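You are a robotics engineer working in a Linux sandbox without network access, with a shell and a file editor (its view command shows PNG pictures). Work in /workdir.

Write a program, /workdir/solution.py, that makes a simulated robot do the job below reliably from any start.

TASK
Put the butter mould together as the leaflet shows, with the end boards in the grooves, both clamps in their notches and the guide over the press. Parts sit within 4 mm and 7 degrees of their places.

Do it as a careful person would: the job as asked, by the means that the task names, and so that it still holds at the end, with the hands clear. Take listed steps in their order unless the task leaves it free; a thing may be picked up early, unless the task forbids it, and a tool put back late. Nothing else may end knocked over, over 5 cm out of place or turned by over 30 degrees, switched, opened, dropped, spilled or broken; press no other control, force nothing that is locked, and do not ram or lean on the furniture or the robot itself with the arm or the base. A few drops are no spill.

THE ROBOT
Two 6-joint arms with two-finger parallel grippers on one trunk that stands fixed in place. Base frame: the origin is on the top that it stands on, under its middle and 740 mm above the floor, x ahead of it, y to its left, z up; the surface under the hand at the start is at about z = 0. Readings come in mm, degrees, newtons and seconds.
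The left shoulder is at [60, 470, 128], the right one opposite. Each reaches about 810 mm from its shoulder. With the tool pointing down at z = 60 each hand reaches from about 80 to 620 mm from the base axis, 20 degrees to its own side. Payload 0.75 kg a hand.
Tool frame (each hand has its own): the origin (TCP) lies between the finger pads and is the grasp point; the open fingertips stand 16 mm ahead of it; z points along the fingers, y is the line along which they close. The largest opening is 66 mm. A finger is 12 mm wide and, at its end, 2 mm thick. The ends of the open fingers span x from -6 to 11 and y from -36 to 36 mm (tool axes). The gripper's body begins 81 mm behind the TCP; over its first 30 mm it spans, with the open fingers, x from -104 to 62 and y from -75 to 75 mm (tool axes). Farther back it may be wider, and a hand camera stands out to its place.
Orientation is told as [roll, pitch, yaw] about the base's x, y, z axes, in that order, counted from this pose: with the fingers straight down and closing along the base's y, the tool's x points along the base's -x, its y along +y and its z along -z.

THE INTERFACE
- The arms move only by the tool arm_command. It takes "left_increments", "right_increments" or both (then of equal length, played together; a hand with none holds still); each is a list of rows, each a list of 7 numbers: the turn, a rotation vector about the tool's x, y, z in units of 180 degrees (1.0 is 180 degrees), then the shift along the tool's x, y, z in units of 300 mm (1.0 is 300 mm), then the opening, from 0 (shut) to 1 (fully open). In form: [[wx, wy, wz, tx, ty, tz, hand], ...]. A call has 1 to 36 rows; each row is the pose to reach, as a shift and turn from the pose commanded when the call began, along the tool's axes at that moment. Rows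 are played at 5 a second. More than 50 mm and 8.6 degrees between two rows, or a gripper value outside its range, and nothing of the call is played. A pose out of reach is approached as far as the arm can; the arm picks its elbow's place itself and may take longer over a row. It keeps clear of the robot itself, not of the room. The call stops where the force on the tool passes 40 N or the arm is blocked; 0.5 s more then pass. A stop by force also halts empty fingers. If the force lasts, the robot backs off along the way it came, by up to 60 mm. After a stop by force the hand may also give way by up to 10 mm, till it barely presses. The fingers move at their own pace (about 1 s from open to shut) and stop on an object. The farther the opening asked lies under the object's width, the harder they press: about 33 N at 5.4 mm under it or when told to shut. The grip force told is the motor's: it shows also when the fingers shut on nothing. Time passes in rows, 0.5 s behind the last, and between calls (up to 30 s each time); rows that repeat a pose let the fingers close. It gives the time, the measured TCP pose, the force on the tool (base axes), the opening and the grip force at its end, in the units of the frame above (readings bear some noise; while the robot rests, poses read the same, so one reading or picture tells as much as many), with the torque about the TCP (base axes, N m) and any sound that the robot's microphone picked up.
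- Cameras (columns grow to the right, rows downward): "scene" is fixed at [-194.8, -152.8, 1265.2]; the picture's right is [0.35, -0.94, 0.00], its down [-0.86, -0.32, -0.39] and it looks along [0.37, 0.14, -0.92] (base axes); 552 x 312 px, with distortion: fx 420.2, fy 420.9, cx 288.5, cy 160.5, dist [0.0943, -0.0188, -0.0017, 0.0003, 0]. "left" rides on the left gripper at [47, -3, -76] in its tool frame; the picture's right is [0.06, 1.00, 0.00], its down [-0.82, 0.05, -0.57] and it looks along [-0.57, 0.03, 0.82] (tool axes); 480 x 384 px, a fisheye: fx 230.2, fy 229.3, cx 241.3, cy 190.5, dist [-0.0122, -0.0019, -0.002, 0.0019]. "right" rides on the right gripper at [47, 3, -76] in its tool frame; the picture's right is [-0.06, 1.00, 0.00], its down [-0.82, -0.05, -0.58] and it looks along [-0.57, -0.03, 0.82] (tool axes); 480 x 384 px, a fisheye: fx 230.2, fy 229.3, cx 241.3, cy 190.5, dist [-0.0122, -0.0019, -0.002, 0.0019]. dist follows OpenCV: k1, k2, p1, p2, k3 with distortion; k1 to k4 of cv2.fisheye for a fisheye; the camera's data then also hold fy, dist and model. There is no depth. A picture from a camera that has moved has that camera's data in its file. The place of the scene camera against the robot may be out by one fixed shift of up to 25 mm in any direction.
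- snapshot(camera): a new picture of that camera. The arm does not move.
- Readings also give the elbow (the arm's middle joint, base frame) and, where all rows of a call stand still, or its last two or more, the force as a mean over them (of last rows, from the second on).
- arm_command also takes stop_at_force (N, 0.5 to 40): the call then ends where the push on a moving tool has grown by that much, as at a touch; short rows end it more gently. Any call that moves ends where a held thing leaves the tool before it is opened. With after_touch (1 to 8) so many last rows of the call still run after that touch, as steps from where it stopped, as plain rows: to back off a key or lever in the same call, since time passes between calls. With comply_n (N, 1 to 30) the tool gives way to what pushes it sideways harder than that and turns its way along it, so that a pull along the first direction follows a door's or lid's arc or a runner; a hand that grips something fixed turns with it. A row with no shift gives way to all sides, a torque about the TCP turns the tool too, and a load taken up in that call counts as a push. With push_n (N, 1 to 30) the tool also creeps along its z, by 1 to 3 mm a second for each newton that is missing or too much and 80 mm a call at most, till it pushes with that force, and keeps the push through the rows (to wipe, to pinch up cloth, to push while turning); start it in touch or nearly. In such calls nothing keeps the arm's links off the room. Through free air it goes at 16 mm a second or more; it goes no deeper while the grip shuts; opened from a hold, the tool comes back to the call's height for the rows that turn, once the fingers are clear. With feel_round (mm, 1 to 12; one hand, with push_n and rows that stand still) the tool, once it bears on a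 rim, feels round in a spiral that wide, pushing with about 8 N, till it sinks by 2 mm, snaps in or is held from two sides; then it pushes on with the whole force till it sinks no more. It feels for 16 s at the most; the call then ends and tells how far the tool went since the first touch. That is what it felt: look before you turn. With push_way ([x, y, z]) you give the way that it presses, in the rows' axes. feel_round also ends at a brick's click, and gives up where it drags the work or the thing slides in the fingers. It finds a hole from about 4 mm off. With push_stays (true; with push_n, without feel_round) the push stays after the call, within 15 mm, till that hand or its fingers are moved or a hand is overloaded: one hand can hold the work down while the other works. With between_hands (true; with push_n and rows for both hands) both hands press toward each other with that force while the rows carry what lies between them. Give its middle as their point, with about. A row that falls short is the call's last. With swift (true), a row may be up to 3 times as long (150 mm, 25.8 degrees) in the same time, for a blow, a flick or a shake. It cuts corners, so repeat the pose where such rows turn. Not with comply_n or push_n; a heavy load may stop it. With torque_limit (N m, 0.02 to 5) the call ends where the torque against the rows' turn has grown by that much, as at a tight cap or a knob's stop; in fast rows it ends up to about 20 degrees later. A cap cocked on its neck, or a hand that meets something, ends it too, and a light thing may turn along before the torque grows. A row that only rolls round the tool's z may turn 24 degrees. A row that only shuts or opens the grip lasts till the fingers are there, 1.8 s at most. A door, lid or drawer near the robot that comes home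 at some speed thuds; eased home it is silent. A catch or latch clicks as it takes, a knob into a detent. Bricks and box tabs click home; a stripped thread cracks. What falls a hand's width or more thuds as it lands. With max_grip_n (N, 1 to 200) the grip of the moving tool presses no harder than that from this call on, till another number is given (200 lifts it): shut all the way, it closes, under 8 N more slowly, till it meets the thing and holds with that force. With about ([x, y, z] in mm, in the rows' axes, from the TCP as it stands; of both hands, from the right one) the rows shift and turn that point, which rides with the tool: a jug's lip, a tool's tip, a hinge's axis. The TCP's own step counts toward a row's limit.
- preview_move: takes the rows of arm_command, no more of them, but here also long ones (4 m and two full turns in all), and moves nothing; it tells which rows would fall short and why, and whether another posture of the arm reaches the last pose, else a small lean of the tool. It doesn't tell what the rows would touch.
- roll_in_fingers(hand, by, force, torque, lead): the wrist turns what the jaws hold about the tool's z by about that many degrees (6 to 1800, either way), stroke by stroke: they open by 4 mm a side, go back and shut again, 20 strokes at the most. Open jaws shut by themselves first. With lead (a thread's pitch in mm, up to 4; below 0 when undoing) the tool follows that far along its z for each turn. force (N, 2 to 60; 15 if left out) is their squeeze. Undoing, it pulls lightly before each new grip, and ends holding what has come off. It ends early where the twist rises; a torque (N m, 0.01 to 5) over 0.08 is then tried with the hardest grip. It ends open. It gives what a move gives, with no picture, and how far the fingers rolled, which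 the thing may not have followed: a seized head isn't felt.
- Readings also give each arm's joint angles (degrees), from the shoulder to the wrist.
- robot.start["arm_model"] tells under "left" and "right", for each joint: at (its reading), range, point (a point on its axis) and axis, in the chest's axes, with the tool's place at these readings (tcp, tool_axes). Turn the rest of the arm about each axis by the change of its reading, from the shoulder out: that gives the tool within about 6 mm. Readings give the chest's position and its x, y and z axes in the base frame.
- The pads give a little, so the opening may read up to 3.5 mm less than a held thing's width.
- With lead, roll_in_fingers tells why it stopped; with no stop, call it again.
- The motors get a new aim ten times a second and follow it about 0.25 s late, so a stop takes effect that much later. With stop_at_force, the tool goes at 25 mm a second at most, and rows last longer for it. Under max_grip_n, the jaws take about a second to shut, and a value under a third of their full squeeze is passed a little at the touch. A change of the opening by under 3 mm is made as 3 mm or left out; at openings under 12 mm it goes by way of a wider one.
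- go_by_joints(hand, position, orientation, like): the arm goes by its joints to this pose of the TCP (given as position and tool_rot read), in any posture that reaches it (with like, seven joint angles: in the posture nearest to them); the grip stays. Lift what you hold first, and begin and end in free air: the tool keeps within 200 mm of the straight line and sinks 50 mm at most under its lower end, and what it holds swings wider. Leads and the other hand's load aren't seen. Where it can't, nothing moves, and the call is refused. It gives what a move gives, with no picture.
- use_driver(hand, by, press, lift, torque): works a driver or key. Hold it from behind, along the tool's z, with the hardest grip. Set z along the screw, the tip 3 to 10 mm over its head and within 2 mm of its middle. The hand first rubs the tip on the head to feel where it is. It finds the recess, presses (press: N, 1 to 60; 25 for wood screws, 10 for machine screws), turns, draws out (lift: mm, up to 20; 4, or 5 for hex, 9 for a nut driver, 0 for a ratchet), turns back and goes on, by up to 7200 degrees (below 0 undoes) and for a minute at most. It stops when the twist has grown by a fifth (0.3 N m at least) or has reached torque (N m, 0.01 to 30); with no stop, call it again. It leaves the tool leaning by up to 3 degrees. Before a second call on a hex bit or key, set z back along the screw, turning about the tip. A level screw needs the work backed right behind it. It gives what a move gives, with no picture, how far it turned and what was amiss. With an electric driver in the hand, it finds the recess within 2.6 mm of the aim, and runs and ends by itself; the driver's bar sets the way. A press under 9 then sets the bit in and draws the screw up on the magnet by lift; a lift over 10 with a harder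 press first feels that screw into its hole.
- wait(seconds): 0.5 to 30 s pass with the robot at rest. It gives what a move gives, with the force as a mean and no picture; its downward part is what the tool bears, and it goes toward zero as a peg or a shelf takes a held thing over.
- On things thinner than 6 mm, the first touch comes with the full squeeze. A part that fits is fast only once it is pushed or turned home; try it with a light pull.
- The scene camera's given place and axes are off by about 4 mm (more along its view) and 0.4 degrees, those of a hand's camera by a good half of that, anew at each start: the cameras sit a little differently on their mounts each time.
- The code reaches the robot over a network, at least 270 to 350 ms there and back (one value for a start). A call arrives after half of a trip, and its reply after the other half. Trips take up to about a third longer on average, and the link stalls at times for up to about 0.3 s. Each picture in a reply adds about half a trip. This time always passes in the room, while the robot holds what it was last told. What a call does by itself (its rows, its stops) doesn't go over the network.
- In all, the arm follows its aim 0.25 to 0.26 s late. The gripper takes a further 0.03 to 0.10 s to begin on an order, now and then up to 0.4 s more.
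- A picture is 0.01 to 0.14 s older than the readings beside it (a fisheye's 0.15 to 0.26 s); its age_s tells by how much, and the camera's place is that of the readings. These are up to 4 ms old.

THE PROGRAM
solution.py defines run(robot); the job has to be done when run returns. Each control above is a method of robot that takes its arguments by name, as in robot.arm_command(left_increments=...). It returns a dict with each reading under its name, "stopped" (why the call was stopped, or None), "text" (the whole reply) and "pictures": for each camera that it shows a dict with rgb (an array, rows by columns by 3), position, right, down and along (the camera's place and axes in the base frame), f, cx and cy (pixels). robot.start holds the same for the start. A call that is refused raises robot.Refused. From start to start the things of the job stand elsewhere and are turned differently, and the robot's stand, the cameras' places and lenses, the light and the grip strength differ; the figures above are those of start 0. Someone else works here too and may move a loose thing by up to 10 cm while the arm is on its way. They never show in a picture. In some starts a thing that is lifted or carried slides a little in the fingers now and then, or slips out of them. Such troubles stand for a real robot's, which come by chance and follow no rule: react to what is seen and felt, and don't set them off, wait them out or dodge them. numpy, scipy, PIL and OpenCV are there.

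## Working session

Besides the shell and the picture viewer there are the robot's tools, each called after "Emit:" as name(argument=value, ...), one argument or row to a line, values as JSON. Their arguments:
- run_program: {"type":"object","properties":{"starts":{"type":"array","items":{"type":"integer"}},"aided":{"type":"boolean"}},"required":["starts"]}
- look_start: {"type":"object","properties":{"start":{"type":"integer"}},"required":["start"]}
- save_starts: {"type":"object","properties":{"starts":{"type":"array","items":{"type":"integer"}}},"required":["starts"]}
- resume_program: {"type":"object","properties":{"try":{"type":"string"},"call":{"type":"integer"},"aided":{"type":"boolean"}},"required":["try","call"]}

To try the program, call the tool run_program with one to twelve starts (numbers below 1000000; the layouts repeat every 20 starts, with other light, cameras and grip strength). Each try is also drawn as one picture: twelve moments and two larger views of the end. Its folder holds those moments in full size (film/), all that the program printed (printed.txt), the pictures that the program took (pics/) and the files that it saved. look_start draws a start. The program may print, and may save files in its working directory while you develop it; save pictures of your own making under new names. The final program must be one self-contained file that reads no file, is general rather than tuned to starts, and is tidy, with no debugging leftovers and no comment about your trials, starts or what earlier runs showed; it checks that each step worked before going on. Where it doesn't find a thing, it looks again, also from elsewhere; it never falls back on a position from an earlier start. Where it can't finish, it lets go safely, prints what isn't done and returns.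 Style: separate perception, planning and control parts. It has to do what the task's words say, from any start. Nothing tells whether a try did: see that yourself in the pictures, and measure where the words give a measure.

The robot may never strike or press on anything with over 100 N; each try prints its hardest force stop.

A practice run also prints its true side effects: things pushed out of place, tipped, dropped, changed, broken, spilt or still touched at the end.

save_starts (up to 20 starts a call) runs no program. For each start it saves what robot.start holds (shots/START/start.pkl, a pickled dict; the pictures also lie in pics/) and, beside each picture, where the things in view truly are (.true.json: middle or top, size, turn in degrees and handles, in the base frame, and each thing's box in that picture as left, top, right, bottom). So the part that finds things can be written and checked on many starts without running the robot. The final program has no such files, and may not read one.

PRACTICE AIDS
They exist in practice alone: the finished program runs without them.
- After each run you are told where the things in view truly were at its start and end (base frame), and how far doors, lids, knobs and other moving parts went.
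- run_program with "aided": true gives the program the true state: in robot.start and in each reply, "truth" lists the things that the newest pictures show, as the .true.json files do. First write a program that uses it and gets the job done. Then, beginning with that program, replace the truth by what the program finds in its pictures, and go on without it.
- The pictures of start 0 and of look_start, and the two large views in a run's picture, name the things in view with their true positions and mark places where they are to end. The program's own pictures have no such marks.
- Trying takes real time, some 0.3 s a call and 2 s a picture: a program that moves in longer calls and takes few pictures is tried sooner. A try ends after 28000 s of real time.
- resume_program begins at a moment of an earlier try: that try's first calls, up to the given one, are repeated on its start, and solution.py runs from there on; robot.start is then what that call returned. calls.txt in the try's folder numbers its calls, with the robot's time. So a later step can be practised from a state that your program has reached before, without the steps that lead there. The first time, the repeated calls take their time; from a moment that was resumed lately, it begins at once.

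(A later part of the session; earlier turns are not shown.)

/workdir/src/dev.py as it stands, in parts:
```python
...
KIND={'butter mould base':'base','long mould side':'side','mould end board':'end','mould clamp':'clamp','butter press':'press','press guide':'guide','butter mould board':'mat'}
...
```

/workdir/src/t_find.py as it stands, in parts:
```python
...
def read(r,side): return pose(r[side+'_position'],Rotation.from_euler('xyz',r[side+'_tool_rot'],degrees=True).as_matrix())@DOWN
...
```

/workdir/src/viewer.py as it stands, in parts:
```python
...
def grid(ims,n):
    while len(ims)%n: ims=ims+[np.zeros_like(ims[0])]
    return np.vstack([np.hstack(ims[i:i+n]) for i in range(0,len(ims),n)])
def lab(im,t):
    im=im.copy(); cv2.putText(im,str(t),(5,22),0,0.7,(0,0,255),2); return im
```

View /workdir/start0/pics/000_scene.png

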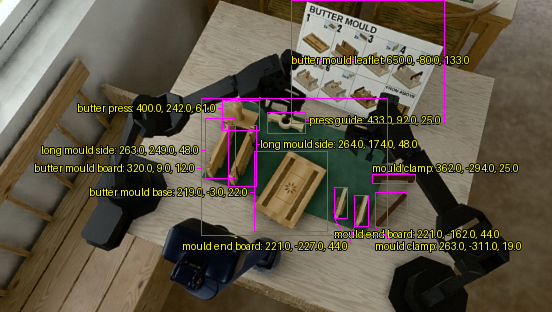

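View /workdir/runs/009_start4/film.png

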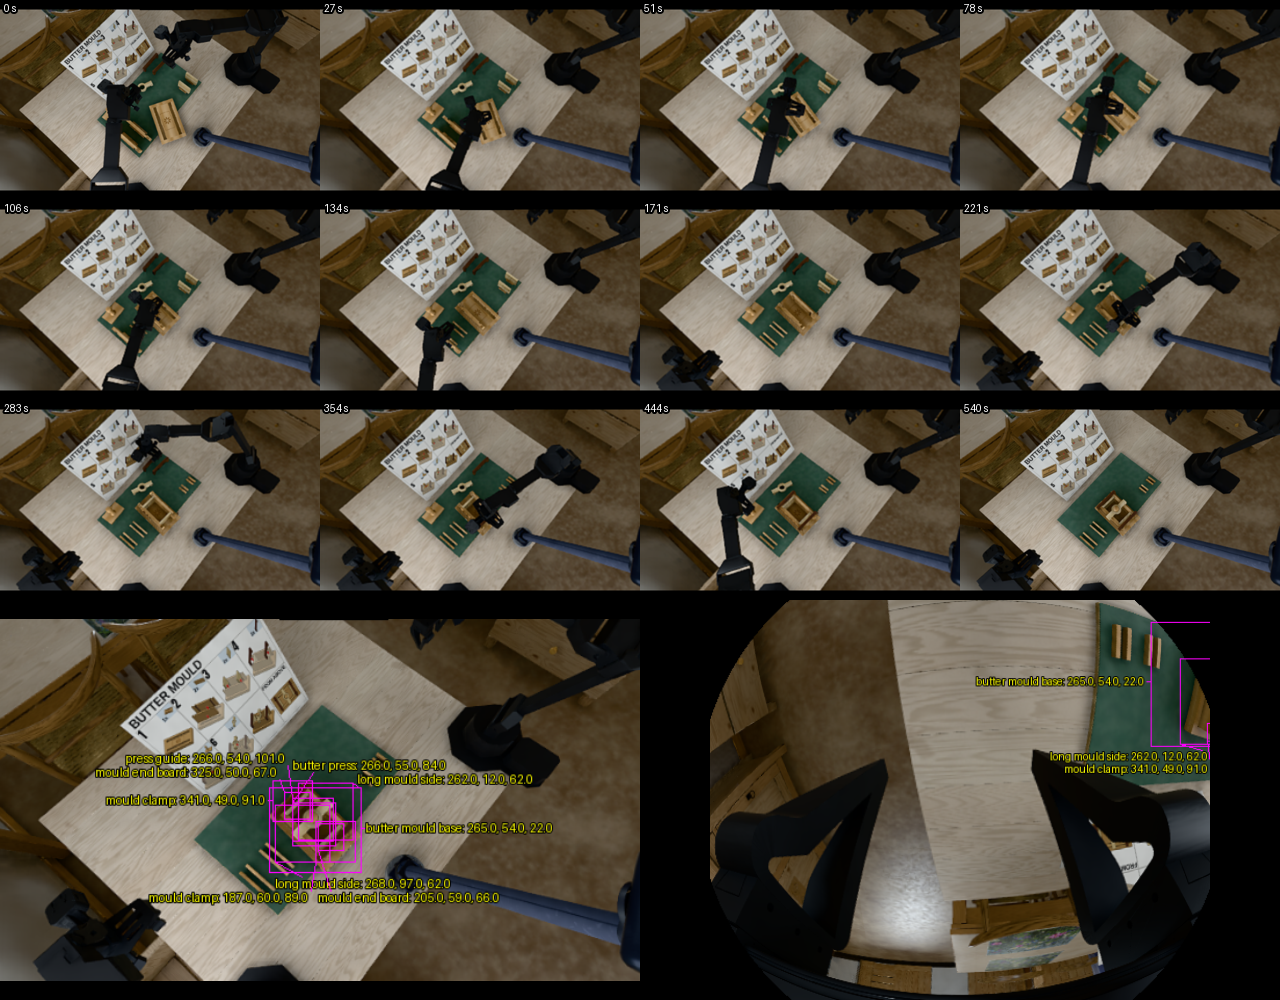

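```bash
cd /workdir; tail -c +6000 runs/009_start4/printed.txt | cut -c1-170 | sed -n 20,190p
```

```text
  #86 v21 t176 look right d[-22.9   7.7   2.1] mat SIDE2 end1 end2 base clamp1 CLAMP2 guide 
== take ['end 1']
    #87 r n5 at[ 229.2 -152.3  103.6] miss[ 1.   0.4 -0.6][ 0.1 -0.2 -0.1] F[0.3 0.8 3.8] w49.9
  #88 v22 t180 look right d[ 2.1 -2.2 -1.5] mat end1 end2 base clamp1 clamp2 
    #89 r n1 at[ 228.9 -152.1   99.6] miss[-0.7  0.6 -0.6][0.2 0.  0.2] F[-0.5  0.1  3. ] w49.9
    #90 r n5 at[ 229.4 -152.5   71.6] miss[-0.2  0.2 -0.9][-0.3  0.   0.3] F[-0.5  1.3  2.4] w49.9
    #91 opening 0 -> 9.0 f32.4 at[ 229.2 -151.8   71.4]
    #92 r n6 at[ 228.1 -153.   102. ] miss[-1.1 -1.1 -1.3][-0.   0.1  0.4] F[ 0.   1.1 -5.6] w9.0
  #93 v23 t188 look right d[ 0.4  0.1 -0.4] mat SIDE1 SIDE2 end2 base clamp1 clamp2 press end1 hold [-1.1  2.8 59.6] [-0.9 -5.7 -0.1]
== put_in ['end 1']
    #94 r n35 at[187.3  57.6 178. ] miss[-0.   0.9 -4.4][-0.5 -0.2 -0. ] F[ 3.8 14.   1.5] w8.7
  #95 v24 t197 look right d[ 6.  -0.5 -1.7] mat SIDE1 side2 base PRESS guide end1 hold [ 2.5  3.  59.8] [-0.7 -5.8 -0.1]
    #96 r n3 at[189.2  60.1 171.4] miss[1.1 0.3 2.2][-0.1  0.  -0.1] F[ 6.  18.5  4.3] w8.7
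  #97 v25 t200 look right d[ 0.7 -0.4 -0.7] mat SIDE1 side2 base press guide end1 hold [ 2.3  3.1 60. ] [-0.6 -5.8 -0. ]
    #98 r n2 at[189.2  59.2 164.4] miss[ 1.  -0.2 -2.2][-0.3 -0.1 -0.2] F[ 6.5 20.9  4.7] w8.7
    #99 r n1 at[189.   59.2 164.7] miss[ 0.9 -0.2 -0.9][-0.3 -0.1 -0.3] F[ 4.4 14.3  0.7] w8.7
    #100 r n1 at[187.4  59.8 163.7] miss[-0.8  0.4 -0.9][-0.   0.2  0.1] F[ 6.1 21.6  3.8] w8.7
    #101 r n1 at[188.7  59.7 163.2] miss[ 0.5  0.3 -0.3][-0.  -0.3  0.1] F[ 5.  21.6  4.5] w8.7
    #102 r n1 at[188.7  59.6 163.4] miss[ 0.5  0.2 -0.1][-0.  -0.3  0.1] F[ 5.1 18.8  2.8] w8.7
    #103 r n1 at[187.2  58.9 163.9] miss[-1.  -0.4  0.4][0.4 0.  0.1] F[ 6.3 20.9  4.5] w8.7
    #104 r n1 at[186.9  58.5 164.3] miss[-1.3 -0.9  0.7][-0.1  0.1  0.1] F[ -3.9 -14.7  -4.5] w8.7
    #105 r n9T at[188.2  60.6 150.3] miss[-0.3  1.2  3.2][0.2 0.2 0. ] F[-0.1  1.6  2.8] w8.7
    #106 r n16T at[188.8  59.8  93.3] miss[-0.6  0.6  3.8][ 0.2  0.1 -0. ] F[-0.1  3.5  8. ] w8.7
  #107 v26 t217 look right d[ 0.9 -0.8 -0.3] mat SIDE1 side2 base guide end1 hold [ 2.3  3.1 60. ] [-0.4 -5.7 -0. ]
depth [ 50.2   0.7  -0.3 -49.8   0.4   0.5]
    #109 opening 20 -> 19.8 f0.0 at[188.5  59.8  93.4]
    #110 r n7 at[189.2  58.2 134.1] miss[ 0.8 -1.7 -1.4][-0.4  0.2 -0.3] F[ 0.1  1.5 -4.9] w19.8
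    #111 r n2 at[188.9  58.5 150.8] miss[-0.3  0.3  1.7][ 0.3 -0.1  0. ] F[-0.2 -0.3 -4. ] w65.7
  #112 v27 t226 look right d[ 0.9 -1.   0.3] mat SIDE1 side2 end1 base guide 
end 1: 1.8 mm and 0.9 degrees from its seat
== fit_part ['end 2']
    #113 r n26 at[ 227.7 -215.9  128.6] miss[-0.   1.7  3. ][ 0.8  0.  -0.5] F[0.3 1.3 3.9] w65.7
  #114 v28 t233 look right d[-0.7 -0.8 -0.4] mat end2 base clamp1 clamp2 SIDE2 
== take ['end 2']
    #115 r n4 at[ 230.9 -217.4  104.8] miss[1.3 0.2 1. ][ 0.4 -0.1 -0.3] F[-0.3  0.9  4.6] w49.6
  #116 v29 t236 look right d[ 0.4  0.3 -0.6] mat end2 base CLAMP1 clamp2 
    #117 r n6 at[ 229.3 -217.2   73.3] miss[-0.6  0.3  0.5][0.2 0.1 0.1] F[-0.5  1.8  3.9] w49.6
    #118 opening 0 -> 9.0 f33.1 at[ 229.4 -217.2   72.6]
    #119 r n6 at[ 227.4 -218.6  104.1] miss[-2.  -1.4 -0.5][-0.4 -0.2  0.5] F[ 0.4  0.1 -6.5] w9.0
  #120 v30 t244 look right d[0.3 0.3 0. ] mat side1 side2 base clamp1 CLAMP2 press end2 hold [-5.6  2.5 60.6] [ -0.6 -18.1  -0. ]
== put_in ['end 2']
    #122 r n40 at[312.7  43.7 189.1] miss[3.7 0.1 3. ][0.2 0.2 0.1] F[5.7 9.7 4.9] w8.7
  #123 v31 t255 look right d[ 1.2 -1.3 -0.1] mat SIDE1 SIDE2 end1 base PRESS guide end2 hold [-5.8  1.8 60.7] [ -0.5 -18.1  -0.1]
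    #124 r n5 at[309.6  43.  163.4] miss[-0.6  0.1 -9.2][-0.4  0.3 -0. ] F[10.9 17.2  3.3] w8.7
  #125 v32 t258 look right d[ 1.1 -0.7 -0.4] mat SIDE1 side2 end1 base press guide end2 hold [-5.8  1.5 60.4] [ -0.4 -18.1  -0.1]
    #126 r n3 at[309.4  43.  167.5] miss[ 0.  -0.3 -1.9][-0.3  0.  -0.1] F[ 3.5  5.  -2.8] w8.7
    #127 r n9T at[309.2  43.5 149.9] miss[-0.5  0.1  0. ][-0.2 -0.2  0.1] F[2.7 5.2 3.7] w8.7
    #128 r n15T at[310.9  43.5  96.2] miss[ 0.1 -0.1  3.7][ 0.1 -0.3  0.2] F[3.  3.9 8. ] w8.7
  #129 v33 t268 look right d[ 0.8 -0.5 -0.1] mat SIDE1 side2 end1 base guide end2 hold [-5.7  1.1 60.2] [ -0.3 -18.1  -0.1]
depth [ 50.6   0.7   1.4 -49.4   0.7   1.7]
    #131 opening 20 -> 19.8 f0.1 at[311.   43.4  96.3]
    #132 r n6 at[310.1  41.9 136.2] miss[-0.9 -1.4 -2.1][-0.4  0.3  0. ] F[-0.1  1.1 -5.9] w19.8
    #133 r n2 at[309.8  41.8 152.4] miss[-0.3 -0.1  1.2][-0.1  0.1 -0. ] F[-0.3  0.3 -4.9] w65.4
  #134 v34 t275 look right d[ 1.  -1.1 -0.4] mat side1 side2 end1 end2 base press guide 
end 2: 2.9 mm and 0.7 degrees from its seat
== fit_part ['clamp 1']
    #135 r n13 at[ 487.8 -151.6  103.3] miss[2.8 0.5 4.1][ 0.6 -0.5 -0.5] F[2.4 1.  4. ] w65.4
  #136 v35 t280 look right d[ 1.7 -4.5 -0.2] mat BASE clamp1 clamp2 press guide 
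== take ['clamp 1']
    #137 r n4 at[ 485.5 -148.6   78.6] miss[-1.   2.6  1.6][ 0.2 -0.   0.3] F[2.7 1.7 4. ] w53.6
  #138 v36 t282 look right d[ 0.8 -0.6 -0.1] mat clamp1 clamp2 press guide 
    #139 r n4 at[ 485.  -149.6   57. ] miss[-1.5  1.4  0.7][ 0.2 -0.1  0.3] F[1.4 2.  3.9] w53.6
    #140 r n1 at[ 488.5 -154.7   54.5] miss[ 2.  -3.6 -1.8][-0.   0.2 -0.5] F[-8.8 -5.4  0.1] w53.6
    #141 r n1 at[ 485.4 -150.6   54.3] miss[-1.1  0.4 -2. ][-0.3  0.1  0. ] F[-2.  -1.5  1.2] w53.6
    #142 r n1 at[ 485.9 -152.    55.2] miss[-0.5 -1.  -1.1][-0.3  0.2  0. ] F[-12.4  -7.6  -0.8] w53.6
    #143 opening 0 -> 13.0 f33.2 at[ 486.9 -151.7   54.8]
    #144 r n6 at[ 486.2 -153.    82.3] miss[-0.7 -1.4 -4.5][-0.1  0.4 -0.2] F[ 1.3  0.7 -5.8] w13.0
  #145 v37 t294 look right d[ 0.9 -0.2  0.3] mat side2 base clamp2 press clamp1 hold [-3.   0.  43.3] [ 0.2 -6.2 -0. ]
== put_in ['clamp 1']
    #146 r n27 at[175.7  55.5 168.5] miss[-1.   1.2  1.3][-0.  -0.5  0.1] F[ 4.7 20.4  4.1] w13.0
  #147 v38 t301 look right d[-0.1  0.6 -0. ] mat SIDE1 side2 end1 end2 base press guide clamp1 hold [-3.1 -0.  43.1] [ 0.2 -6.2 -0. ]
    #148 r n4 at[179.6  53.6 153.6] miss[ 3.5 -0.7  0.8][ 0.1 -0.2  0.1] F[ 5.6 19.5  3. ] w13.0
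  #149 v39 t304 look right d[ 0.6 -0.6 -0.8] mat SIDE1 side2 end1 end2 base guide clamp1 hold [-3.1 -0.  43.2] [ 0.2 -6.2 -0. ]
    #150 r n2 at[174.9  54.5 152.7] miss[-1.1  0.2  2.8][ 0.2 -0.2 -0. ] F[-2.4 -9.1 -0.5] w12.7
    #151 r n2 at[176.1  54.5 149.3] miss[0.1 0.1 0.4][ 0.3 -0.3 -0. ] F[0.7 2.  3.7] w12.7
    #152 r n10T at[177.2  52.9 128.4] miss[ 0.9 -1.5 -2. ][-0.4  0.3 -0. ] F[ -2.7 -11.1  -1.9] w12.7
    #153 r n5T at[177.4  55.7 118.9] miss[0.9 1.2 8.9][ 0.4 -0.1  0.1] F[ 0.6  3.8 13.9] w12.7
    #154 r n4T at[177.3  55.6 118.4] miss[ 0.7  1.  13.5][ 0.9 -0.3  0.2] F[ 0.9 -2.3 16. ] w12.7
    #155 r n5T at[177.1  55.6 117.8] miss[ 0.4  0.9 18.9][ 1.4 -0.5  0.2] F[-1.4 -5.2 19.7] w12.7
    #156 r n9 at[175.4  53.6 158. ] miss[-0.5 -0.7 -0.9][-0.7  0.   0. ] F[ -4.3 -15.3  -5.8] w12.7
    #157 r n2 at[175.6  56.2 152.9] miss[-0.4  1.9 -0. ][0.2 0.1 0. ] F[ 5.8 18.7  2.7] w12.7
  #158 v40 t321 look right d[ 0.8 -0.8 -0.3] mat SIDE1 side2 end1 end2 base press guide clamp1 hold [-2.5 -0.2 42.8] [ 0.3 -3.9 -0.2]
    #159 r n5 at[176.1  54.9 148.2] miss[ 0.2 -0.6 -1.1][ 0.   0.2 -0.1] F[ -3.  -12.6  -3.4] w12.7
    #160 r n10T at[176.2  56.5 131.2] miss[0.  0.9 1.4][ 0.3  0.1 -0.1] F[0.9 4.9 3.3] w12.7
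    #161 r n6T at[176.9  57.3 119.3] miss[ 0.4  1.6 10. ][ 0.8 -0.3  0.2] F[ 2.2  5.2 16. ] w12.7
    #162 r n4T at[176.9  57.3 118.8] miss[ 0.3  1.7 14.5][ 1.4 -0.6  0.3] F[ 0.4  1.1 17.6] w12.7
    #163 r n6T at[177.2  57.2 118.3] miss[ 0.6  1.6 20. ][ 2.  -0.8  0.3] F[ 0.3  0.2 21.7] w12.7
    #164 r n9 at[176.5  55.3 159.1] miss[ 0.8 -0.2  0.8][-0.1 -0.3 -0. ] F[ -4.8 -16.6  -5. ] w12.7
    #165 r n2 at[175.8  56.9 152.7] miss[-0.1  1.3  0.4][ 0.1  0.1 -0. ] F[1.5 4.8 3.8] w12.7
  #166 v41 t338 look right d[ 0.5 -0.6 -0.3] mat SIDE1 side2 end1 end2 base guide clamp1 hold [-2.2 -0.2 42.7] [ 0.3 -3.  -0.3]
    #167 r n3 at[175.2  54.8 149.6] miss[-0.9 -1.4  0.4][ 0.3 -0.1 -0.2] F[ -3.9 -15.6  -4.2] w12.7
    #168 r n1 at[175.7  56.2 147.7] miss[-0.4 -0.  -0.6][-0.1  0.   0.2] F[ -4.3 -17.4  -4.6] w12.7
    #169 r n9T at[176.5  56.9 128. ] miss[ 0.2  0.6 -1.8][-0.1 -0.   0.3] F[0.3 6.3 3. ] w12.7
    #170 r n5T at[177.1  57.8 119. ] miss[0.5 1.5 9.7][ 0.8 -0.3  0.3] F[ 0.5  5.2 15.4] w12.7
    #171 r n4T at[177.2  57.9 118.7] miss[ 0.5  1.6 14.4][ 1.3 -0.4  0.3] F[ 0.4  1.  16.8] w12.7
    #172 r n6T at[177.   57.8 118.5] miss[ 0.2  1.6 20.2][ 1.8 -0.4  0.3] F[-1.6 -2.3 20. ] w12.7
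    #173 r n8 at[176.8  54.9 157.8] miss[ 0.8 -1.3 -0.4][ 0.2 -0.1 -0.2] F[ -3.9 -16.9  -4.4] w12.7
    #174 r n2 at[175.6  57.9 152.8] miss[-0.4  1.7  0.5][ 0.2 -0.   0. ] F[0.5 1.4 2.9] w12.7
  #175 v42 t355 look right d[ 0.7 -0.6 -0.2] mat SIDE1 side2 end1 end2 base guide clamp1 hold [-2.  -0.2 42.5] [ 0.3 -2.3 -0.2]
    #176 r n2 at[175.4  56.5 149.5] miss[-0.7 -0.1  0.4][-0.3  0.2  0.2] F[ -3.9 -18.1  -5.5] w12.7
    #177 r n1 at[175.6  57.5 149.5] miss[-0.6  0.9  1.4][0.  0.2 0.2] F[ 2.7  8.6 -0.8] w12.7
    #178 r n1 at[175.9  57.7 148.7] miss[-0.3  1.1  1.6][ 0.1 -0.1  0.2] F[ 4.7 16.7  3.5] w12.7
    #179 r n10T at[177.3  56.8 124.9] miss[ 1.   0.2 -4.7][-0.5  0.  -0.1] F[1.8 9.1 3.7] w12.7
    #180 r n4T at[177.3  56.9 117.5] miss[0.7 0.3 8.3][ 0.8 -0.3  0. ] F[ 2.   6.6 15.3] w12.7
    #181 r n4T at[177.4  56.9 117. ] miss[ 0.7  0.3 12.9][ 1.2 -0.4  0. ] F[ 0.2  2.4 17.9] w12.7
    #182 r n5T at[177.7  56.8 116.4] miss[ 0.9  0.2 18.3][ 1.6 -0.5  0. ] F[ -3.2 -14.2  16.6] w12.7
    #183 r n9 at[176.3  55.2 156.2] miss[ 0.3 -1.3 -1.9][-0.3 -0.1 -0. ] F[ -4.9 -17.4  -6.2] w12.7
    #184 r n2 at[176.1  57.9 152.8] miss[0.1 1.4 0.7][ 0.3 -0.2 -0. ] F[1.3 5.1 4.3] w12.7
  #185 v43 t373 look right d[ 0.7 -0.5 -0.3] mat side1 side2 end1 end2 base guide clamp1 hold [-1.1 -0.2 42.2] [ 0.3  1.1 -0.3]
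    #186 r n7 at[176.1  58.1 148.3] miss[-0.2  0.2 -0.6][-0.1  0.1  0.2] F[ -5.2 -19.   -5.5] w12.7
    #187 r n10T at[176.   58.5 120.2] miss[-0.6  0.6 -9.2][-0.8  0.1  0.1] F[ 5.  16.2  4. ] w12.7
    #188 r n3T at[176.8  59.1 111.6] miss[0.1 1.2 2.7][-0.1  0.1  0.2] F[ 2.5 12.5 12.1] w12.7
  #189 v44 t381 look right d[ 0.9 -0.3 -0.6] mat SIDE1 side2 end1 end2 base guide clamp1 hold [-1.2 -0.1 42. ] [ 0.2  1.  -0.3]
depth [ 50.1   0.9  -1.5 -49.9   0.5  -0.6]
    #191 opening 24 -> 23.9 f0.1 at[175.3  59.2 111.4]
    #192 r n6 at[175.6  58.8 152.2] miss[ 0.3 -0.4 -1.3][-0.  -0.   0.1] F[ -5.3 -18.5  -5.3] w23.9
    #193 r n2 at[174.9  55.9 172.1] miss[0.2 1.1 4.9][ 0.4 -0.  -0.1] F[-0.8 -1.8 -3.5] w65.4
  #194 v45 t389 look right d[ 0.1 -0.6  0.8] mat SIDE1 side2 end1 end2 base CLAMP1 guide 
clamp 1: 2.7 mm and 0.8 degrees from its seat
== fit_part ['clamp 2']
    #195 r n23 at[ 425.1 -176.9   99.1] miss[-1.1 -0.1  1.1][ 0.9 -0.  -0.7] F[1.2 1.  4. ] w65.4
  #196 v46 t396 look right d[ 1.7 -1.5 -1.8] mat side1 BASE clamp2 press guide 
== take ['clamp 2']
    #197 r n3 at[ 425.7 -176.6   76.6] miss[-0.5 -0.   0.7][0.1 0.1 0.1] F[1.2 0.6 3.6] w54.6
  #198 v47 t399 look right d[ 0.5 -0.5 -0.9] mat side1 BASE clamp2 press guide 
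    #199 r n4 at[ 426.3 -175.8   56.5] miss[0.1 0.7 0.7][0.1 0.1 0.2] F[2.  0.2 2.7] w54.6
    #200 opening 0 -> 12.7 f33.0 at[ 426.1 -175.9   55.8]
    #201 r n6 at[ 424.4 -177.6   84.1] miss[-1.8 -1.7 -3.7][-0.4  0.4  0.1] F[ 0.9  1.4 -5.5] w12.7
  #202 v48 t406 look right d[ 0.7 -0.8 -0. ] mat side2 base clamp1 press guide clamp2 hold [-5.1 -0.2 44.4] [  0.3 -18.4  -0.3]
== put_in ['clamp 2']
    #203 r n26 at[331.1  45.3 172. ] miss[-0.1  2.1  1.8][-0.1 -0.6 -0.2] F[11.  17.7  5.4] w12.7
  #204 v49 t413 look right d[0.5 0.6 0.2] mat SIDE1 SIDE2 END1 end2 base CLAMP1 PRESS guide clamp2 hold [-5.1 -0.2 44. ] [  0.3 -18.2  -0.3]
    #205 r n5 at[333.8  41.4 154.5] miss[ 2.2 -1.8 -1.6][-0.3  0.2 -0.2] F[11.6 18.5  2.9] w12.7
  #206 v50 t416 look right d[ 0.7 -0.3 -0.3] mat SIDE1 side2 end1 end2 base CLAMP1 press guide CLAMP2 hold [-5.1 -0.2 44.1] [  0.3 -18.2  -0.3]
    #207 r n2 at[331.7  42.6 151.6] miss[ 0.1 -0.5 -1.9][-0.4  0.2  0. ] F[10.6 18.6  3. ] w12.7
    #208 r n9T at[331.2  43.9 133.4] miss[-0.6  0.8 -0.6][-0.2  0.1 -0. ] F[3.3 5.9 3.9] w12.7
    #209 r n5T at[331.3  44.4 116.7] miss[-0.7  1.3  3.1][ 0.3 -0.1 -0.1] F[ 5.1  8.8 11. ] w12.7
  #210 v51 t424 look right d[ 0.2 -0.5 -0.3] mat SIDE1 SIDE2 END1 end2 base CLAMP1 guide CLAMP2 hold [-5.  -0.2 44. ] [  0.3 -18.2  -0.3]
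depth [ 48.8   0.2  -0.3 -51.2  -0.3   0.4]
    #212 opening 24 -> 23.9 f0.2 at[331.7  44.  116.8]
    #213 r n7 at[331.4  43.2 152.6] miss[-0.2 -0.8 -6.2][-0.4  0.4 -0.2] F[ 0.2  2.  -2.8] w23.9
    #214 r n2 at[331.4  42.8 166. ] miss[-0.  -0.4 -1.7][ 0.  -0.1  0.1] F[-5.5 -8.  -5.6] w66.0
  #215 v52 t432 look right d[ 0.7 -1.  -0.1] mat SIDE1 side2 end1 end2 base CLAMP1 CLAMP2 press guide 
clamp 2: 2.1 mm and 0.2 degrees from its seat
== fit_part ['press']
    #216 r n24 at[ 317.4 -448.9  245.7] miss[-2.6  1.1  7.7][ 1.2 -1.8 -0. ] F[6.6 0.7 2.8] w66.0
    #217 l n17 at[439.9 206.3 154.8] miss[-1.7 -1.3 -5.8][0.7 0.8 0.1] F[-6.8  6.  -1.2] w65.7
  #218 v53 t444 look left d[-0.4 -0.7  0.6] mat base press guide 
== take ['press']
    #219 l n3 at[442.4 206.1 139.3] miss[ 1.  -0.9  0.6][ 0.4 -0.1  0. ] F[ 2.6 -1.2  2.9] w65.7
  #220 v54 t446 look left d[-0.5 -0.7 -0.1] mat base press guide 
    #221 l n7 at[441.3 207.  102.9] miss[-0.1  0.4  0.2][ 0.  -0.1 -0.4] F[ 1.2 -1.1  3.6] w65.7
    #222 opening 0 -> 26.7 f32.9 at[441.2 207.3 100.9]
    #223 l n6 at[439.9 208.2 129.5] miss[-1.4  0.9 -3.4][0.2 0.2 0.1] F[ 1.2 -1.4 -7. ] w26.7
  #224 v55 t454 look left d[-0.7 -0.9  0.2] mat side1 base clamp1 guide press hold [ 2.4  0.6 90.4] [ -0.   -1.8 179.6]
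== put_in ['press']
    #225 l n32 at[249.8  50.9 218.3] miss[-1.3 -1.2  2.9][-0.3 -0.5  0.2] F[  5.3 -13.6   3.7] w26.7
  #226 v56 t462 look left d[ 0.2 -0.3  0.3] mat side1 end1 base clamp1 guide press hold [ 2.7  0.5 90.5] [ -0.   -2.  179.6]
    #227 l n5 at[251.   51.4 203.3] miss[0.2 0.4 2.2][-0.3 -0.2  0.2] F[  4.7 -11.6   2.6] w26.7
  #228 v57 t465 look left d[ 0.6 -0.2 -0.1] mat side1 end1 base clamp1 guide press hold [ 3.4  0.6 90.8] [  1.4  -3.7 179.6]
    #229 l n4 at[250.7  51.4 196.1] miss[ 0.6  0.6 -2.2][0.3 0.2 0.2] F[-0.3  0.2  1.2] w26.7
    #230 l n1 at[249.9  50.9 196.3] miss[-0.2  0.1 -1.1][0.3 0.1 0.1] F[ 0.2 -1.   2.8] w26.7
    #231 l n9T at[249.9  50.5 177.5] miss[-0.5 -0.5 -1.4][ 0.2  0.1 -0.1] F[ 0.  -3.6  2.7] w26.7
    #232 l n15T at[254.9  50.7 124. ] miss[ 3.9 -0.7  2.7][-0.3 -0.4  0.2] F[ 2.8 -4.1  6.9] w26.7
  #233 v58 t476 look left d[-0.1  0.2 -0.4] mat SIDE1 side2 end1 end2 clamp1 clamp2 PRESS hold [ 3.3  0.6 90.8] [  1.4  -3.6 179.6]
depth [-54.8   1.1   0.   45.2   1.1  -1.6]
    #235 opening 38 -> 37.8 f0.1 at[255.1  50.9 123.9]
    #236 l n7 at[255.7  50.9 165.3] miss[ 0.6  0.1 -0.6][ 0.  -0.1 -0.4] F[ 0.2 -0.4 -6.3] w37.8
    #237 l n2 at[255.2  51.2 179.1] miss[-0.5  0.2 -1.3][ 0.1  0.2 -0.1] F[ 1.  -1.  -5.6] w65.7
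  #238 v59 t484 look left d[-0.2  0.1  0.3] mat side1 side2 end1 end2 clamp1 clamp2 PRESS guide 
press: 0.8 mm and 0.3 degrees from its seat
```

```bash
cd /workdir; grep -n "==\|seat\|depth\|Not done\|TEXT" runs/009_start1/printed.txt | cut -c1-200; sed -n '/fit_part \[.end 2/,$p' runs/009_start1/printed.txt | cut -c1-170 | head -120
```

```text
5:== slide_base []
8:== find_again ['base']
12:== take ['base']
25:== fit_part ['side 1']
29:== take ['side 1']
37:== put_in ['side 1']
48:depth [-49.4  -0.4  -0.4  50.6  -0.5   0.8]
53:side 1: 0.4 mm and 0.1 degrees from its seat
54:== fit_part ['side 2']
57:== take ['side 2']
65:== put_in ['side 2']
109:depth [-50.    1.7  -1.6  50.    2.3  -1.1]
114:side 2: 0.8 mm and 0.4 degrees from its seat
115:== fit_part ['end 1']
119:== take ['end 1']
126:== put_in ['end 1']
145:depth [ 49.9  -1.9  -0.4 -50.1  -2.4   0.7]
150:end 1: 0.8 mm and 0.3 degrees from its seat
151:== fit_part ['end 2']
154:== take ['end 2']
161:== put_in ['end 2']
188:depth [-50.8  -0.9   1.3  49.2  -1.7   2. ]
193:end 2: 2.3 mm and 0.8 degrees from its seat
194:== fit_part ['clamp 1']
197:== take ['clamp 1']
204:== put_in ['clamp 1']
229:depth [ 46.8  -2.3  -1.4 -53.1  -1.7   0.1]
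234:clamp 1: 1.1 mm and 0.3 degrees from its seat
235:== fit_part ['clamp 2']
238:== take ['clamp 2']
245:== put_in ['clamp 2']
257:depth [ 45.5   0.4  -1.6 -54.3  -1.8  -7. ]
262:clamp 2: 2.5 mm and 0.9 degrees from its seat
263:== fit_part ['press']
267:== take ['press']
277:== put_in ['press']
290:depth [ 48.4  -0.1  -0.2 -51.6   1.2  -0. ]
295:press: 2.2 mm and 0.4 degrees from its seat
296:== fit_part ['guide']
300:== take ['guide']
309:== put_in ['guide']
319:depth [-50.8  -0.3  -1.4  49.2   0.3  -1.3]
324:guide: 1.7 mm and 0.6 degrees from its seat
== fit_part ['end 2']
    #142 r n12 at[ 229.6 -227.2  128.8] miss[0.1 1.5 2.3][0.4 0.1 0. ] F[-0.7  0.   3.3] w65.6
  #143 v30 t330 look right d[-0.7 -0.   0.6] mat SIDE1 end1 end2 base clamp1 clamp2 
== take ['end 2']
    #144 r n4 at[ 229.3 -228.3  103.8] miss[-0.6  0.8 -0.5][ 0.1 -0.1 -0.1] F[-0.2  1.6  3.9] w49.5
  #145 v31 t332 look right d[-0.  -0.2  0.3] mat SIDE1 end1 end2 base clamp1 clamp2 
    #146 r n6 at[ 230.4 -229.6   74. ] miss[ 0.5 -0.4  0.9][-0.1 -0.2 -0.1] F[0.6 0.  3.5] w49.5
    #147 opening 0 -> 8.8 f33.6 at[ 230.6 -229.9   72.2]
    #148 r n6 at[ 231.7 -231.4  104. ] miss[ 1.1 -1.5 -0.1][ 0.1 -0.1 -0.1] F[ 0.6  1.5 -5.4] w8.8
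  #149 v32 t340 look right d[ 0.1 -0.1  0.6] mat SIDE1 side2 end1 base clamp2 end2 hold [ 4.3  0.7 60.7] [-0.1 12.4  0. ]
== put_in ['end 2']
    #151 r n46 at[219.5  46.8 177.9] miss[-1.7  1.7 -8.4][-1.   0.2  0.2] F[ 4.6 20.2  4. ] w8.8
  #152 v33 t352 look right d[ 1.3 -2.2 -0.8] mat side2 end1 base clamp1 press guide end2 hold [ 3.8  0.5 60.9] [-0.1 12.6  0. ]
    #153 r n2 at[220.6  45.4 172.4] miss[-1.2 -0.  -0.4][-0.5 -0.2  0.3] F[ 5.  19.2  3. ] w8.8
  #154 v34 t355 look right d[ 2.2 -1.1  0.4] mat side2 end1 base clamp1 press guide end2 hold [ 3.8  0.3 61.1] [-0.1 12.8 -0. ]
    #155 r n2 at[221.1  45.8 170.8] miss[-0.7  0.2  0.9][-0.   0.2  0.1] F[ 3.6 17.9  3.7] w8.8
    #156 r n1 at[221.2  46.  170.8] miss[-0.6  0.4  1.8][0.1 0.2 0.1] F[ 3.9 17.   4. ] w8.8
    #157 r n1 at[221.9  44.8 166.9] miss[ 0.2 -0.8 -1.1][ 0.3 -0.2 -0.4] F[-0.4 -1.  -4.3] w8.8
    #158 r n1 at[221.4  44.7 167.7] miss[-0.4 -0.9  0.7][ 0.1 -0.   0.1] F[ -2.2 -10.5  -2.6] w8.8
    #159 r n1 at[221.7  45.  166.3] miss[-0.  -0.6 -0.7][ 0.  -0.   0.2] F[ -2.9 -15.   -4.5] w8.8
    #160 r n1 at[221.7  45.1 166.3] miss[-0.  -0.5 -0.7][ 0.  -0.   0.2] F[ -3.7 -13.6  -4.9] w8.8
    #161 r n8T at[223.4  47.2 154.8] miss[1.8 1.5 4.3][ 0.5 -0.2 -0.6] F[0.2 3.2 6.8] w8.8
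    #162 r n12T at[223.4  46.4 150.1] miss[ 1.7  0.8 -0.4][ 0.1  0.  -0.4] F[0.3 3.  3. ] w8.8
    #163 r n15T at[216.   48.4 105.4] miss[-5.3  2.9 12.4][ 1.1 -0.3 -0.5] F[-2.7  0.2 17.3] w9.0
    #164 r n5T at[216.5  48.9 104.7] miss[-4.7  3.4 16.7][ 1.4 -0.4 -0.6] F[-3.7 -0.8 18.6] w9.0
    #165 r n6T at[217.3  49.9 103.8] miss[-3.9  4.4 21.8][ 1.8 -0.5 -0.7] F[-4.3 -2.3 23.9] w9.5
    #166 r n16 at[224.2  45.8 179.1] miss[2.4 0.2 0.2][ 0.1  0.1 -0.4] F[-2.  -8.5 -2.6] w8.8
    #167 r n2 at[221.5  46.3 172.3] miss[-0.3  0.7 -0.7][0.1 0.3 0.2] F[ 5.  19.1  3.6] w8.8
  #168 v35 t384 look right d[ 1.6 -1.2  0.4] mat SIDE2 end1 base clamp1 press guide end2 hold [ 2.1  0.4 59.7] [-0.2  8.4 -0.2]
    #169 r n8 at[224.5  45.9 168.8] miss[0.9 0.4 0.3][-0.1 -0.4  0.1] F[ -4.3 -15.8  -5.4] w8.8
    #170 r n1 at[224.7  45.6 165.2] miss[ 1.1  0.  -2.3][-0.3  0.1 -0.2] F[2.  5.2 2.8] w8.8
    #171 r n1 at[223.5  45.1 166.2] miss[-0.2 -0.4 -0.3][ 0.   0.3 -0.2] F[ 5.8 16.9  3.1] w8.8
    #172 r n9T at[222.7  46.2 145.4] miss[-0.9  0.7 -3.6][-0.5  0.   0.1] F[3.  9.  2.8] w8.8
    #173 r n14T at[221.8  46.8  98.1] miss[-1.4  1.3  6.5][ 0.5 -0.3  0.1] F[ 1.2  7.7 11.3] w8.8
    #174 r n3T at[222.5  46.5  97.5] miss[-0.7  1.  11. ][ 1.  -0.3 -0.1] F[-0.3  0.1 11.7] w8.8
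    #175 r n5T at[223.1  46.4  96.4] miss[-0.   0.9 15.9][ 1.5 -0.5 -0. ] F[ 0.4  3.3 17.2] w8.8
  #176 v36 t400 look right d[ 1.7 -1.   0.1] mat side1 SIDE2 end1 base press end2 hold [ 2.2  0.5 60. ] [-0.3  9.  -0.2]
depth [-50.8  -0.9   1.3  49.2  -1.7   2. ]
    #178 opening 20 -> 19.8 f0.0 at[222.5  45.8  96. ]
    #179 r n6 at[222.3  43.9 138.3] miss[-0.2 -1.9  0.3][-0.2 -0.1 -0. ] F[ 0.2  2.7 -4.6] w19.8
    #180 r n2 at[221.3  44.2 156.5] miss[-1.   0.3  3.3][ 0.4  0.1 -0.1] F[-0.4 -0.8 -4.3] w65.6
  #181 v37 t409 look right d[ 2.  -1.6  0.3] mat SIDE1 SIDE2 end1 end2 base press guide 
end 2: 2.3 mm and 0.8 degrees from its seat
== fit_part ['clamp 1']
    #182 r n30 at[ 327.6 -291.5   88.1] miss[-0.9 -0.4  0.3][ 0.7 -0.2 -0.5] F[-3.  -1.8  0.8] w65.6
  #183 v38 t418 look right d[ 0.  -0.8  0.5] mat base clamp1 clamp2 
== take ['clamp 1']
    #184 r n3 at[ 328.5 -288.9   67.9] miss[-0.3  1.6  2.1][ 0.3 -0.1  0.3] F[ 0.2 -0.4  3.7] w53.7
  #185 v39 t420 look right d[-0.1 -0.  -0.6] mat base clamp1 clamp2 
    #186 r n4 at[ 329.1 -290.4   43.6] miss[ 0.2  0.  -0.9][-0.  -0.2 -0.2] F[ 0.6 -0.5  4.1] w53.7
    #187 opening 0 -> 12.8 f32.7 at[ 329.  -290.4   43.1]
    #188 r n6 at[ 327.9 -291.8   75.5] miss[-1.1 -1.4  0.4][ 0.1 -0.1  0.2] F[ 1.2  0.4 -6.1] w12.8
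  #189 v40 t428 look right d[-0.   0.1  0.2] mat base clamp2 guide clamp1 hold [-0.   0.4 43.8] [-0.1 -0.1 -0.1]
== put_in ['clamp 1']
    #190 r n23 at[238.4 -88.7 169. ] miss[ 0.2  1.2 -0.7][-0.5 -0.2 -0.3] F[0.3 0.1 3.3] w12.8
  #191 v41 t434 look right d[-0.4  0.1  0. ] mat side1 SIDE2 end1 end2 base press guide clamp1 hold [-0.1  0.3 44.4] [-0.1 -0.  -0. ]
    #192 r n4 at[239.  -89.1 155.7] miss[ 0.9  0.6 -0.2][-0.2 -0.3  0.3] F[0.2 1.  3.4] w12.8
  #193 v42 t437 look right d[-0.2 -0.1 -0. ] mat side1 SIDE2 end1 END2 base press guide clamp1 hold [-0.3  0.2 44.9] [-0. -0. -0.]
    #194 r n1 at[238.2 -90.2 152.4] miss[ 0.3 -0.6 -1.1][-0.3 -0.1 -0. ] F[0.9 1.4 3.7] w12.8
    #195 r n1 at[238.9 -90.2 151.5] miss[ 1.  -0.6 -0.9][-0.   0.2 -0.4] F[0.3 1.8 3.4] w12.8
    #196 r n1 at[237.5 -89.8 150.9] miss[-0.4 -0.2 -0.6][-0.2  0.   0.3] F[-0.1 -0.8  3. ] w12.8
    #197 r n9T at[236.1 -88.1 138. ] miss[-1.8  1.5  4. ][ 0.4 -0.2 -0. ] F[-0.8  0.5  6.7] w12.8
    #198 r n12T at[235.4 -87.7 135.8] miss[-2.5  1.9  1.8][ 0.3 -0.1  0.2] F[-5.3 -5.3  2.8] w12.8
    #199 r n6T at[238.7 -87.1 129.9] miss[ 0.7  2.5 16.4][ 1.6 -0.8  0. ] F[-2.1 -4.3 23.5] w12.8
    #200 r n6T at[240.  -86.6 127. ] miss[ 2.   3.  18.5][ 2.3 -0.9 -0. ] F[-3.1 -5.9 22.7] w12.8
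    #201 r n7T at[241.1 -86.3 122. ] miss[ 3.1  3.3 19.5][ 2.4 -1.1 -0.1] F[-2.1 -6.1 23.6] w12.8
    #202 r n9 at[236.3 -88.9 162.1] miss[-1.6  0.7 -0.3][ 0.1 -0.1  0.1] F[ 0.6  2.3 -4.2] w12.8
    #203 r n2 at[239.7 -89.6 159.2] miss[ 1.8 -0.   2.8][ 0.5 -0.3  0.2] F[3.7 9.5 2.5] w12.8
  #204 v43 t459 look right d[-0.2  0.4  0.3] mat SIDE1 SIDE2 end1 end2 base press clamp1 hold [ 2.2  0.6 41.5] [-0.1  5.4 -0.7]
    #205 r n10 at[239.1 -88.8 148.6] miss[-0.3 -0.9 -1.5][-0.3  0.3  0. ] F[-4.2 -8.3 -2. ] w12.8
    #206 r n1 at[241.  -87.  148.6] miss[ 1.6  0.9 -0.5][ 0.3  0.2 -0.1] F[-2.7 -3.3 -0.9] w12.8
    #207 r n1 at[239.6 -86.3 148.4] miss[0.2 1.6 0.3][ 0.3  0.1 -0.1] F[0.9 0.  2.6] w12.8
    #208 r n1 at[238.7 -87.9 146.3] miss[-0.7  0.  -0.8][-0.1  0.2 -0. ] F[1.  2.6 3.6] w12.8
    #209 r n8T at[239.1 -88.2 131.9] miss[-0.4 -0.2  1.3][-0.1  0.1  0.1] F[0.7 1.2 4.2] w12.8
    #210 r n6T at[239.6 -87.  121.6] miss[-0.   1.  11.5][ 0.6 -0.3  0.1] F[-0.1 -0.5 17.7] w12.8
    #211 r n5T at[240.6 -86.7 121.1] miss[ 1.   1.4 15.9][ 1.3 -0.6  0.1] F[-2.2 -5.6 21.4] w12.8
    #212 r n6T at[242.6 -86.4 113. ] miss[ 3.   1.7 13.8][ 1.2 -0.8 -0.3] F[-1.5 -2.6 17.7] w12.8
  #213 v44 t476 look right d[-0.4  0.4  0.2] mat SIDE1 SIDE2 END1 END2 base guide CLAMP1 hold [ 2.3  0.6 41.5] [-0.1  5.4 -0.7]
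depth [ 46.8  -2.3  -1.4 -53.1  -1.7   0.1]
    #215 opening 24 -> 23.1 f0.0 at[243.3 -88.3 113. ]
    #216 r n7 at[242.5 -89.7 155.2] miss[-0.9 -1.4  0.2][ 0.1  0.1 -0. ] F[ 2.1  1.9 -3.6] w23.5
    #217 r n2 at[242.4 -90.6 170.6] miss[-0.1 -1.   0.4][ 0.  -0.2  0.1] F[ 1.1  0.5 -4.1] w66.0
  #218 v45 t484 look right d[-0.4  0.1  0.6] mat side1 SIDE2 END1 end2 base CLAMP1 clamp2 PRESS guide 
clamp 1: 1.1 mm and 0.3 degrees from its seat
== fit_part ['clamp 2']
    #219 r n25 at[ 423.5 -235.3  101. ] miss[ 0.6 -0.   3. ][ 0.3 -0.1 -0. ] F[1.5 0.6 3.8] w66.0
  #220 v46 t491 look right d[ 0.4 -1.3 -0.5] mat side1 SIDE2 end2 BASE CLAMP1 clamp2 press guide 
== take ['clamp 2']
    #221 r n4 at[ 424.1 -232.9   75.7] miss[ 1.   2.4 -0.1][0.4 0.1 0.3] F[ 1.2 -0.3  3.4] w53.9
  #222 v47 t494 look right d[ 0.1 -1.3 -0.6] mat SIDE2 end2 BASE clamp2 press guide 
    #223 r n5 at[ 422.4 -234.3   50.3] miss[-0.8  1.   0.1][ 0.1  0.1 -0. ] F[0.7 1.  2.3] w53.9
    #224 opening 0 -> 12.8 f33.1 at[ 422.2 -234.3   49. ]
    #225 r n6 at[ 420.7 -234.3   79.4] miss[-1.5 -0.  -1.6][-0.   0.2  0.4] F[ 0.6  1.2 -4.8] w12.8
  #226 v48 t502 look right d[ 0.2 -1.5  0.1] mat press guide CLAMP2 hold [-3.8 -0.  45.5] [  0.1 -18.1  -0.1]
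== put_in ['clamp 2']
    #228 r n49 at[220.6  68.2 167.8] miss[ 1.3  1.8 -3. ][-0.2 -0.8 -0.8] F[ 4.6 22.1  3.8] w12.8
  #229 v49 t515 look right d[ 0.6 -0.1  0.3] mat side1 SIDE2 end1 end2 base CLAMP1 press clamp2 hold [-3.6  0.1 47.8] [  0.3 -17.5  -0.6]
    #230 r n3 at[222.3  66.1 158.5] miss[ 2.8 -0.3 -0.8][ 0.1 -0.5 -0.3] F[ 4.3 21.2  4.2] w12.8
  #231 v50 t518 look right d[-0.   0.3 -0.2] mat SIDE1 SIDE2 end1 end2 base CLAMP1 press clamp2 hold [-3.7  0.2 48.3] [  0.2 -18.   -0.5]
    #232 r n2 at[217.   66.7 156.5] miss[-2.4  0.2 -0.4][-0.1  0.2  0.1] F[ 3.7 21.   3.4] w12.8
    #233 r n1 at[220.4  65.5 156.3] miss[ 0.9 -1.   0.4][ 0.   0.1 -0.1] F[ 3.4 20.2  3.4] w12.8
    #234 r n1 at[219.9  65.7 156.7] miss[ 0.4 -0.8  1.8][ 0.   0.1 -0. ] F[ 1.5  8.  -1.8] w12.8
    #235 r n1 at[219.4  66.2 156.8] miss[-0.1 -0.2  2.9][ 0.3  0.  -0. ] F[ 2.5 16.4  2.5] w12.8
    #236 r n10T at[218.1  67.  134.5] miss[-1.3  0.6 -2.9][-0.2  0.1  0.3] F[1.3 2.5 1.8] w12.8
    #237 r n5T at[222.   66.4 115.8] miss[ 2.6  0.1 -1.1][-0.1 -0.1  0.2] F[1.3 7.2 6.2] w12.8
  #238 v51 t529 look right d[-0.1  0.1 -0.2] MAT side1 END1 END2 base CLAMP1 press clamp2 hold [-8.   0.2 47.6] [ -0.5 -21.3  -1.1]
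depth [ 45.5   0.4  -1.6 -54.3  -1.8  -7. ]
    #240 opening 24 -> 23.5 f0.0 at[221.3  66.6 115.3]
    #241 r n7 at[221.4  66.1 156.5] miss[ 0.  -0.4 -0.8][-0.1  0.   0.5] F[ -2.2 -15.6  -4.3] w23.8
    #242 r n2 at[221.6  65.9 170.5] miss[ 0.2 -0.2 -1. ][ 0.  -0.1 -0. ] F[ -3.4 -15.8  -4.1] w66.0
  #243 v52 t538 look right d[-0.6  0.  -0.3] mat side1 SIDE2 END1 END2 base CLAMP1 CLAMP2 press guide 
clamp 2: 2.5 mm and 0.9 degrees from its seat
== fit_part ['press']
    #244 r n29 at[ 320.1 -448.8  244.6] miss[0.1 1.2 6.6][ 1.4 -1.3 -0. ] F[5.4 1.  2.7] w66.0
    #245 l n17 at[278.8 342.1 159.6] miss[ 0.3 -2.   5.4][-0.5 -0.7  0. ] F[ 4.7 -2.3  3. ] w66.0
  #246 v53 t551 look left d[-1.9  1.5 -0.2] mat press 
== take ['press']
    #247 l n4 at[280.6 344.2 128.7] miss[ 0.9 -0.1 -3.6][ 0.5  0.6 -0.2] F[ 0.3 -0.6  4.7] w66.0
  #248 v54 t554 look left d[ 0.1  0.5 -0.5] mat press 
    #249 l n6 at[280.8 344.1  96.8] miss[ 1.  -0.3  0. ][ 0.4  0.4 -0.1] F[ 1.3 -0.3  3.7] w66.0
```

```bash
cd /workdir; export OMP_NUM_THREADS=1; cat > /tmp/a.py <<'E'
exec(open('/workdir/src/dev.py').read())
log,views=pickle.load(open('/workdir/runs/009_start1/log.pkl','rb'))
ims=[]
for v in (29,33,34,35,36,37):
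    i=views[v][0]; (n,p),=log[i][2]['pictures'].items()
    im=cv2.resize(p['rgb'][0:300,90:390,::-1],None,fx=1.8,fy=1.8,interpolation=cv2.INTER_CUBIC)[::-1,::-1]
    ims.append(lab(im,v))
    t=log[i][2].get('truth'); t=t['things'] if isinstance(t,dict) else t
    print(v,[(KIND.get(x['name']),x['centre'],x['yaw'],x['tilt']) for x in t if KIND.get(x['name']) in('base','side','end')])
cv2.imwrite('view/a.png',grid(ims,3))
E
python3 /tmp/a.py
```

```text
29 [('base', [234.0, -16.0, 23.0], -86.0, 0), ('side', [193.0, -19.0, 63.0], -85.0, 0), ('end', [240.0, -75.0, 68.0], -85.0, 0), ('side', [277.0, -13.0, 63.0], 95.0, 0), ('end', [229.0, -231.0, 44.0], -86.0, 0)]
33 [('base', [234.0, -16.0, 23.0], -86.0, 0), ('side', [193.0, -19.0, 63.0], -85.0, 0), ('end', [240.0, -75.0, 68.0], -85.0, 0), ('side', [277.0, -13.0, 63.0], 95.0, 0), ('end', [229.0, 43.0, 146.0], 95.0, 1)]
34 [('base', [234.0, -16.0, 23.0], -86.0, 0), ('side', [193.0, -19.0, 63.0], -85.0, 0), ('end', [240.0, -75.0, 68.0], -85.0, 0), ('side', [277.0, -13.0, 63.0], 95.0, 0), ('end', [232.0, 43.0, 142.0], 95.0, 1)]
35 [('base', [235.0, -16.0, 23.0], -86.0, 0), ('side', [193.0, -19.0, 63.0], -86.0, 0), ('end', [240.0, -75.0, 68.0], -86.0, 0), ('side', [286.0, -12.0, 63.0], 94.0, 18), ('end', [236.0, 44.0, 143.0], 94.0, 11)]
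36 [('base', [235.0, -16.0, 23.0], -86.0, 0), ('side', [193.0, -19.0, 63.0], -86.0, 0), ('end', [240.0, -75.0, 68.0], -86.0, 0), ('side', [286.0, -11.0, 63.0], 94.0, 18), ('end', [232.0, 45.0, 67.0], 94.0, 0)]
37 [('base', [235.0, -16.0, 23.0], -86.0, 0), ('side', [193.0, -19.0, 63.0], -86.0, 0), ('end', [240.0, -75.0, 68.0], -86.0, 0), ('side', [286.0, -11.0, 63.0], 94.0, 17), ('end', [232.0, 45.0, 68.0], 94.0, 0)]
```

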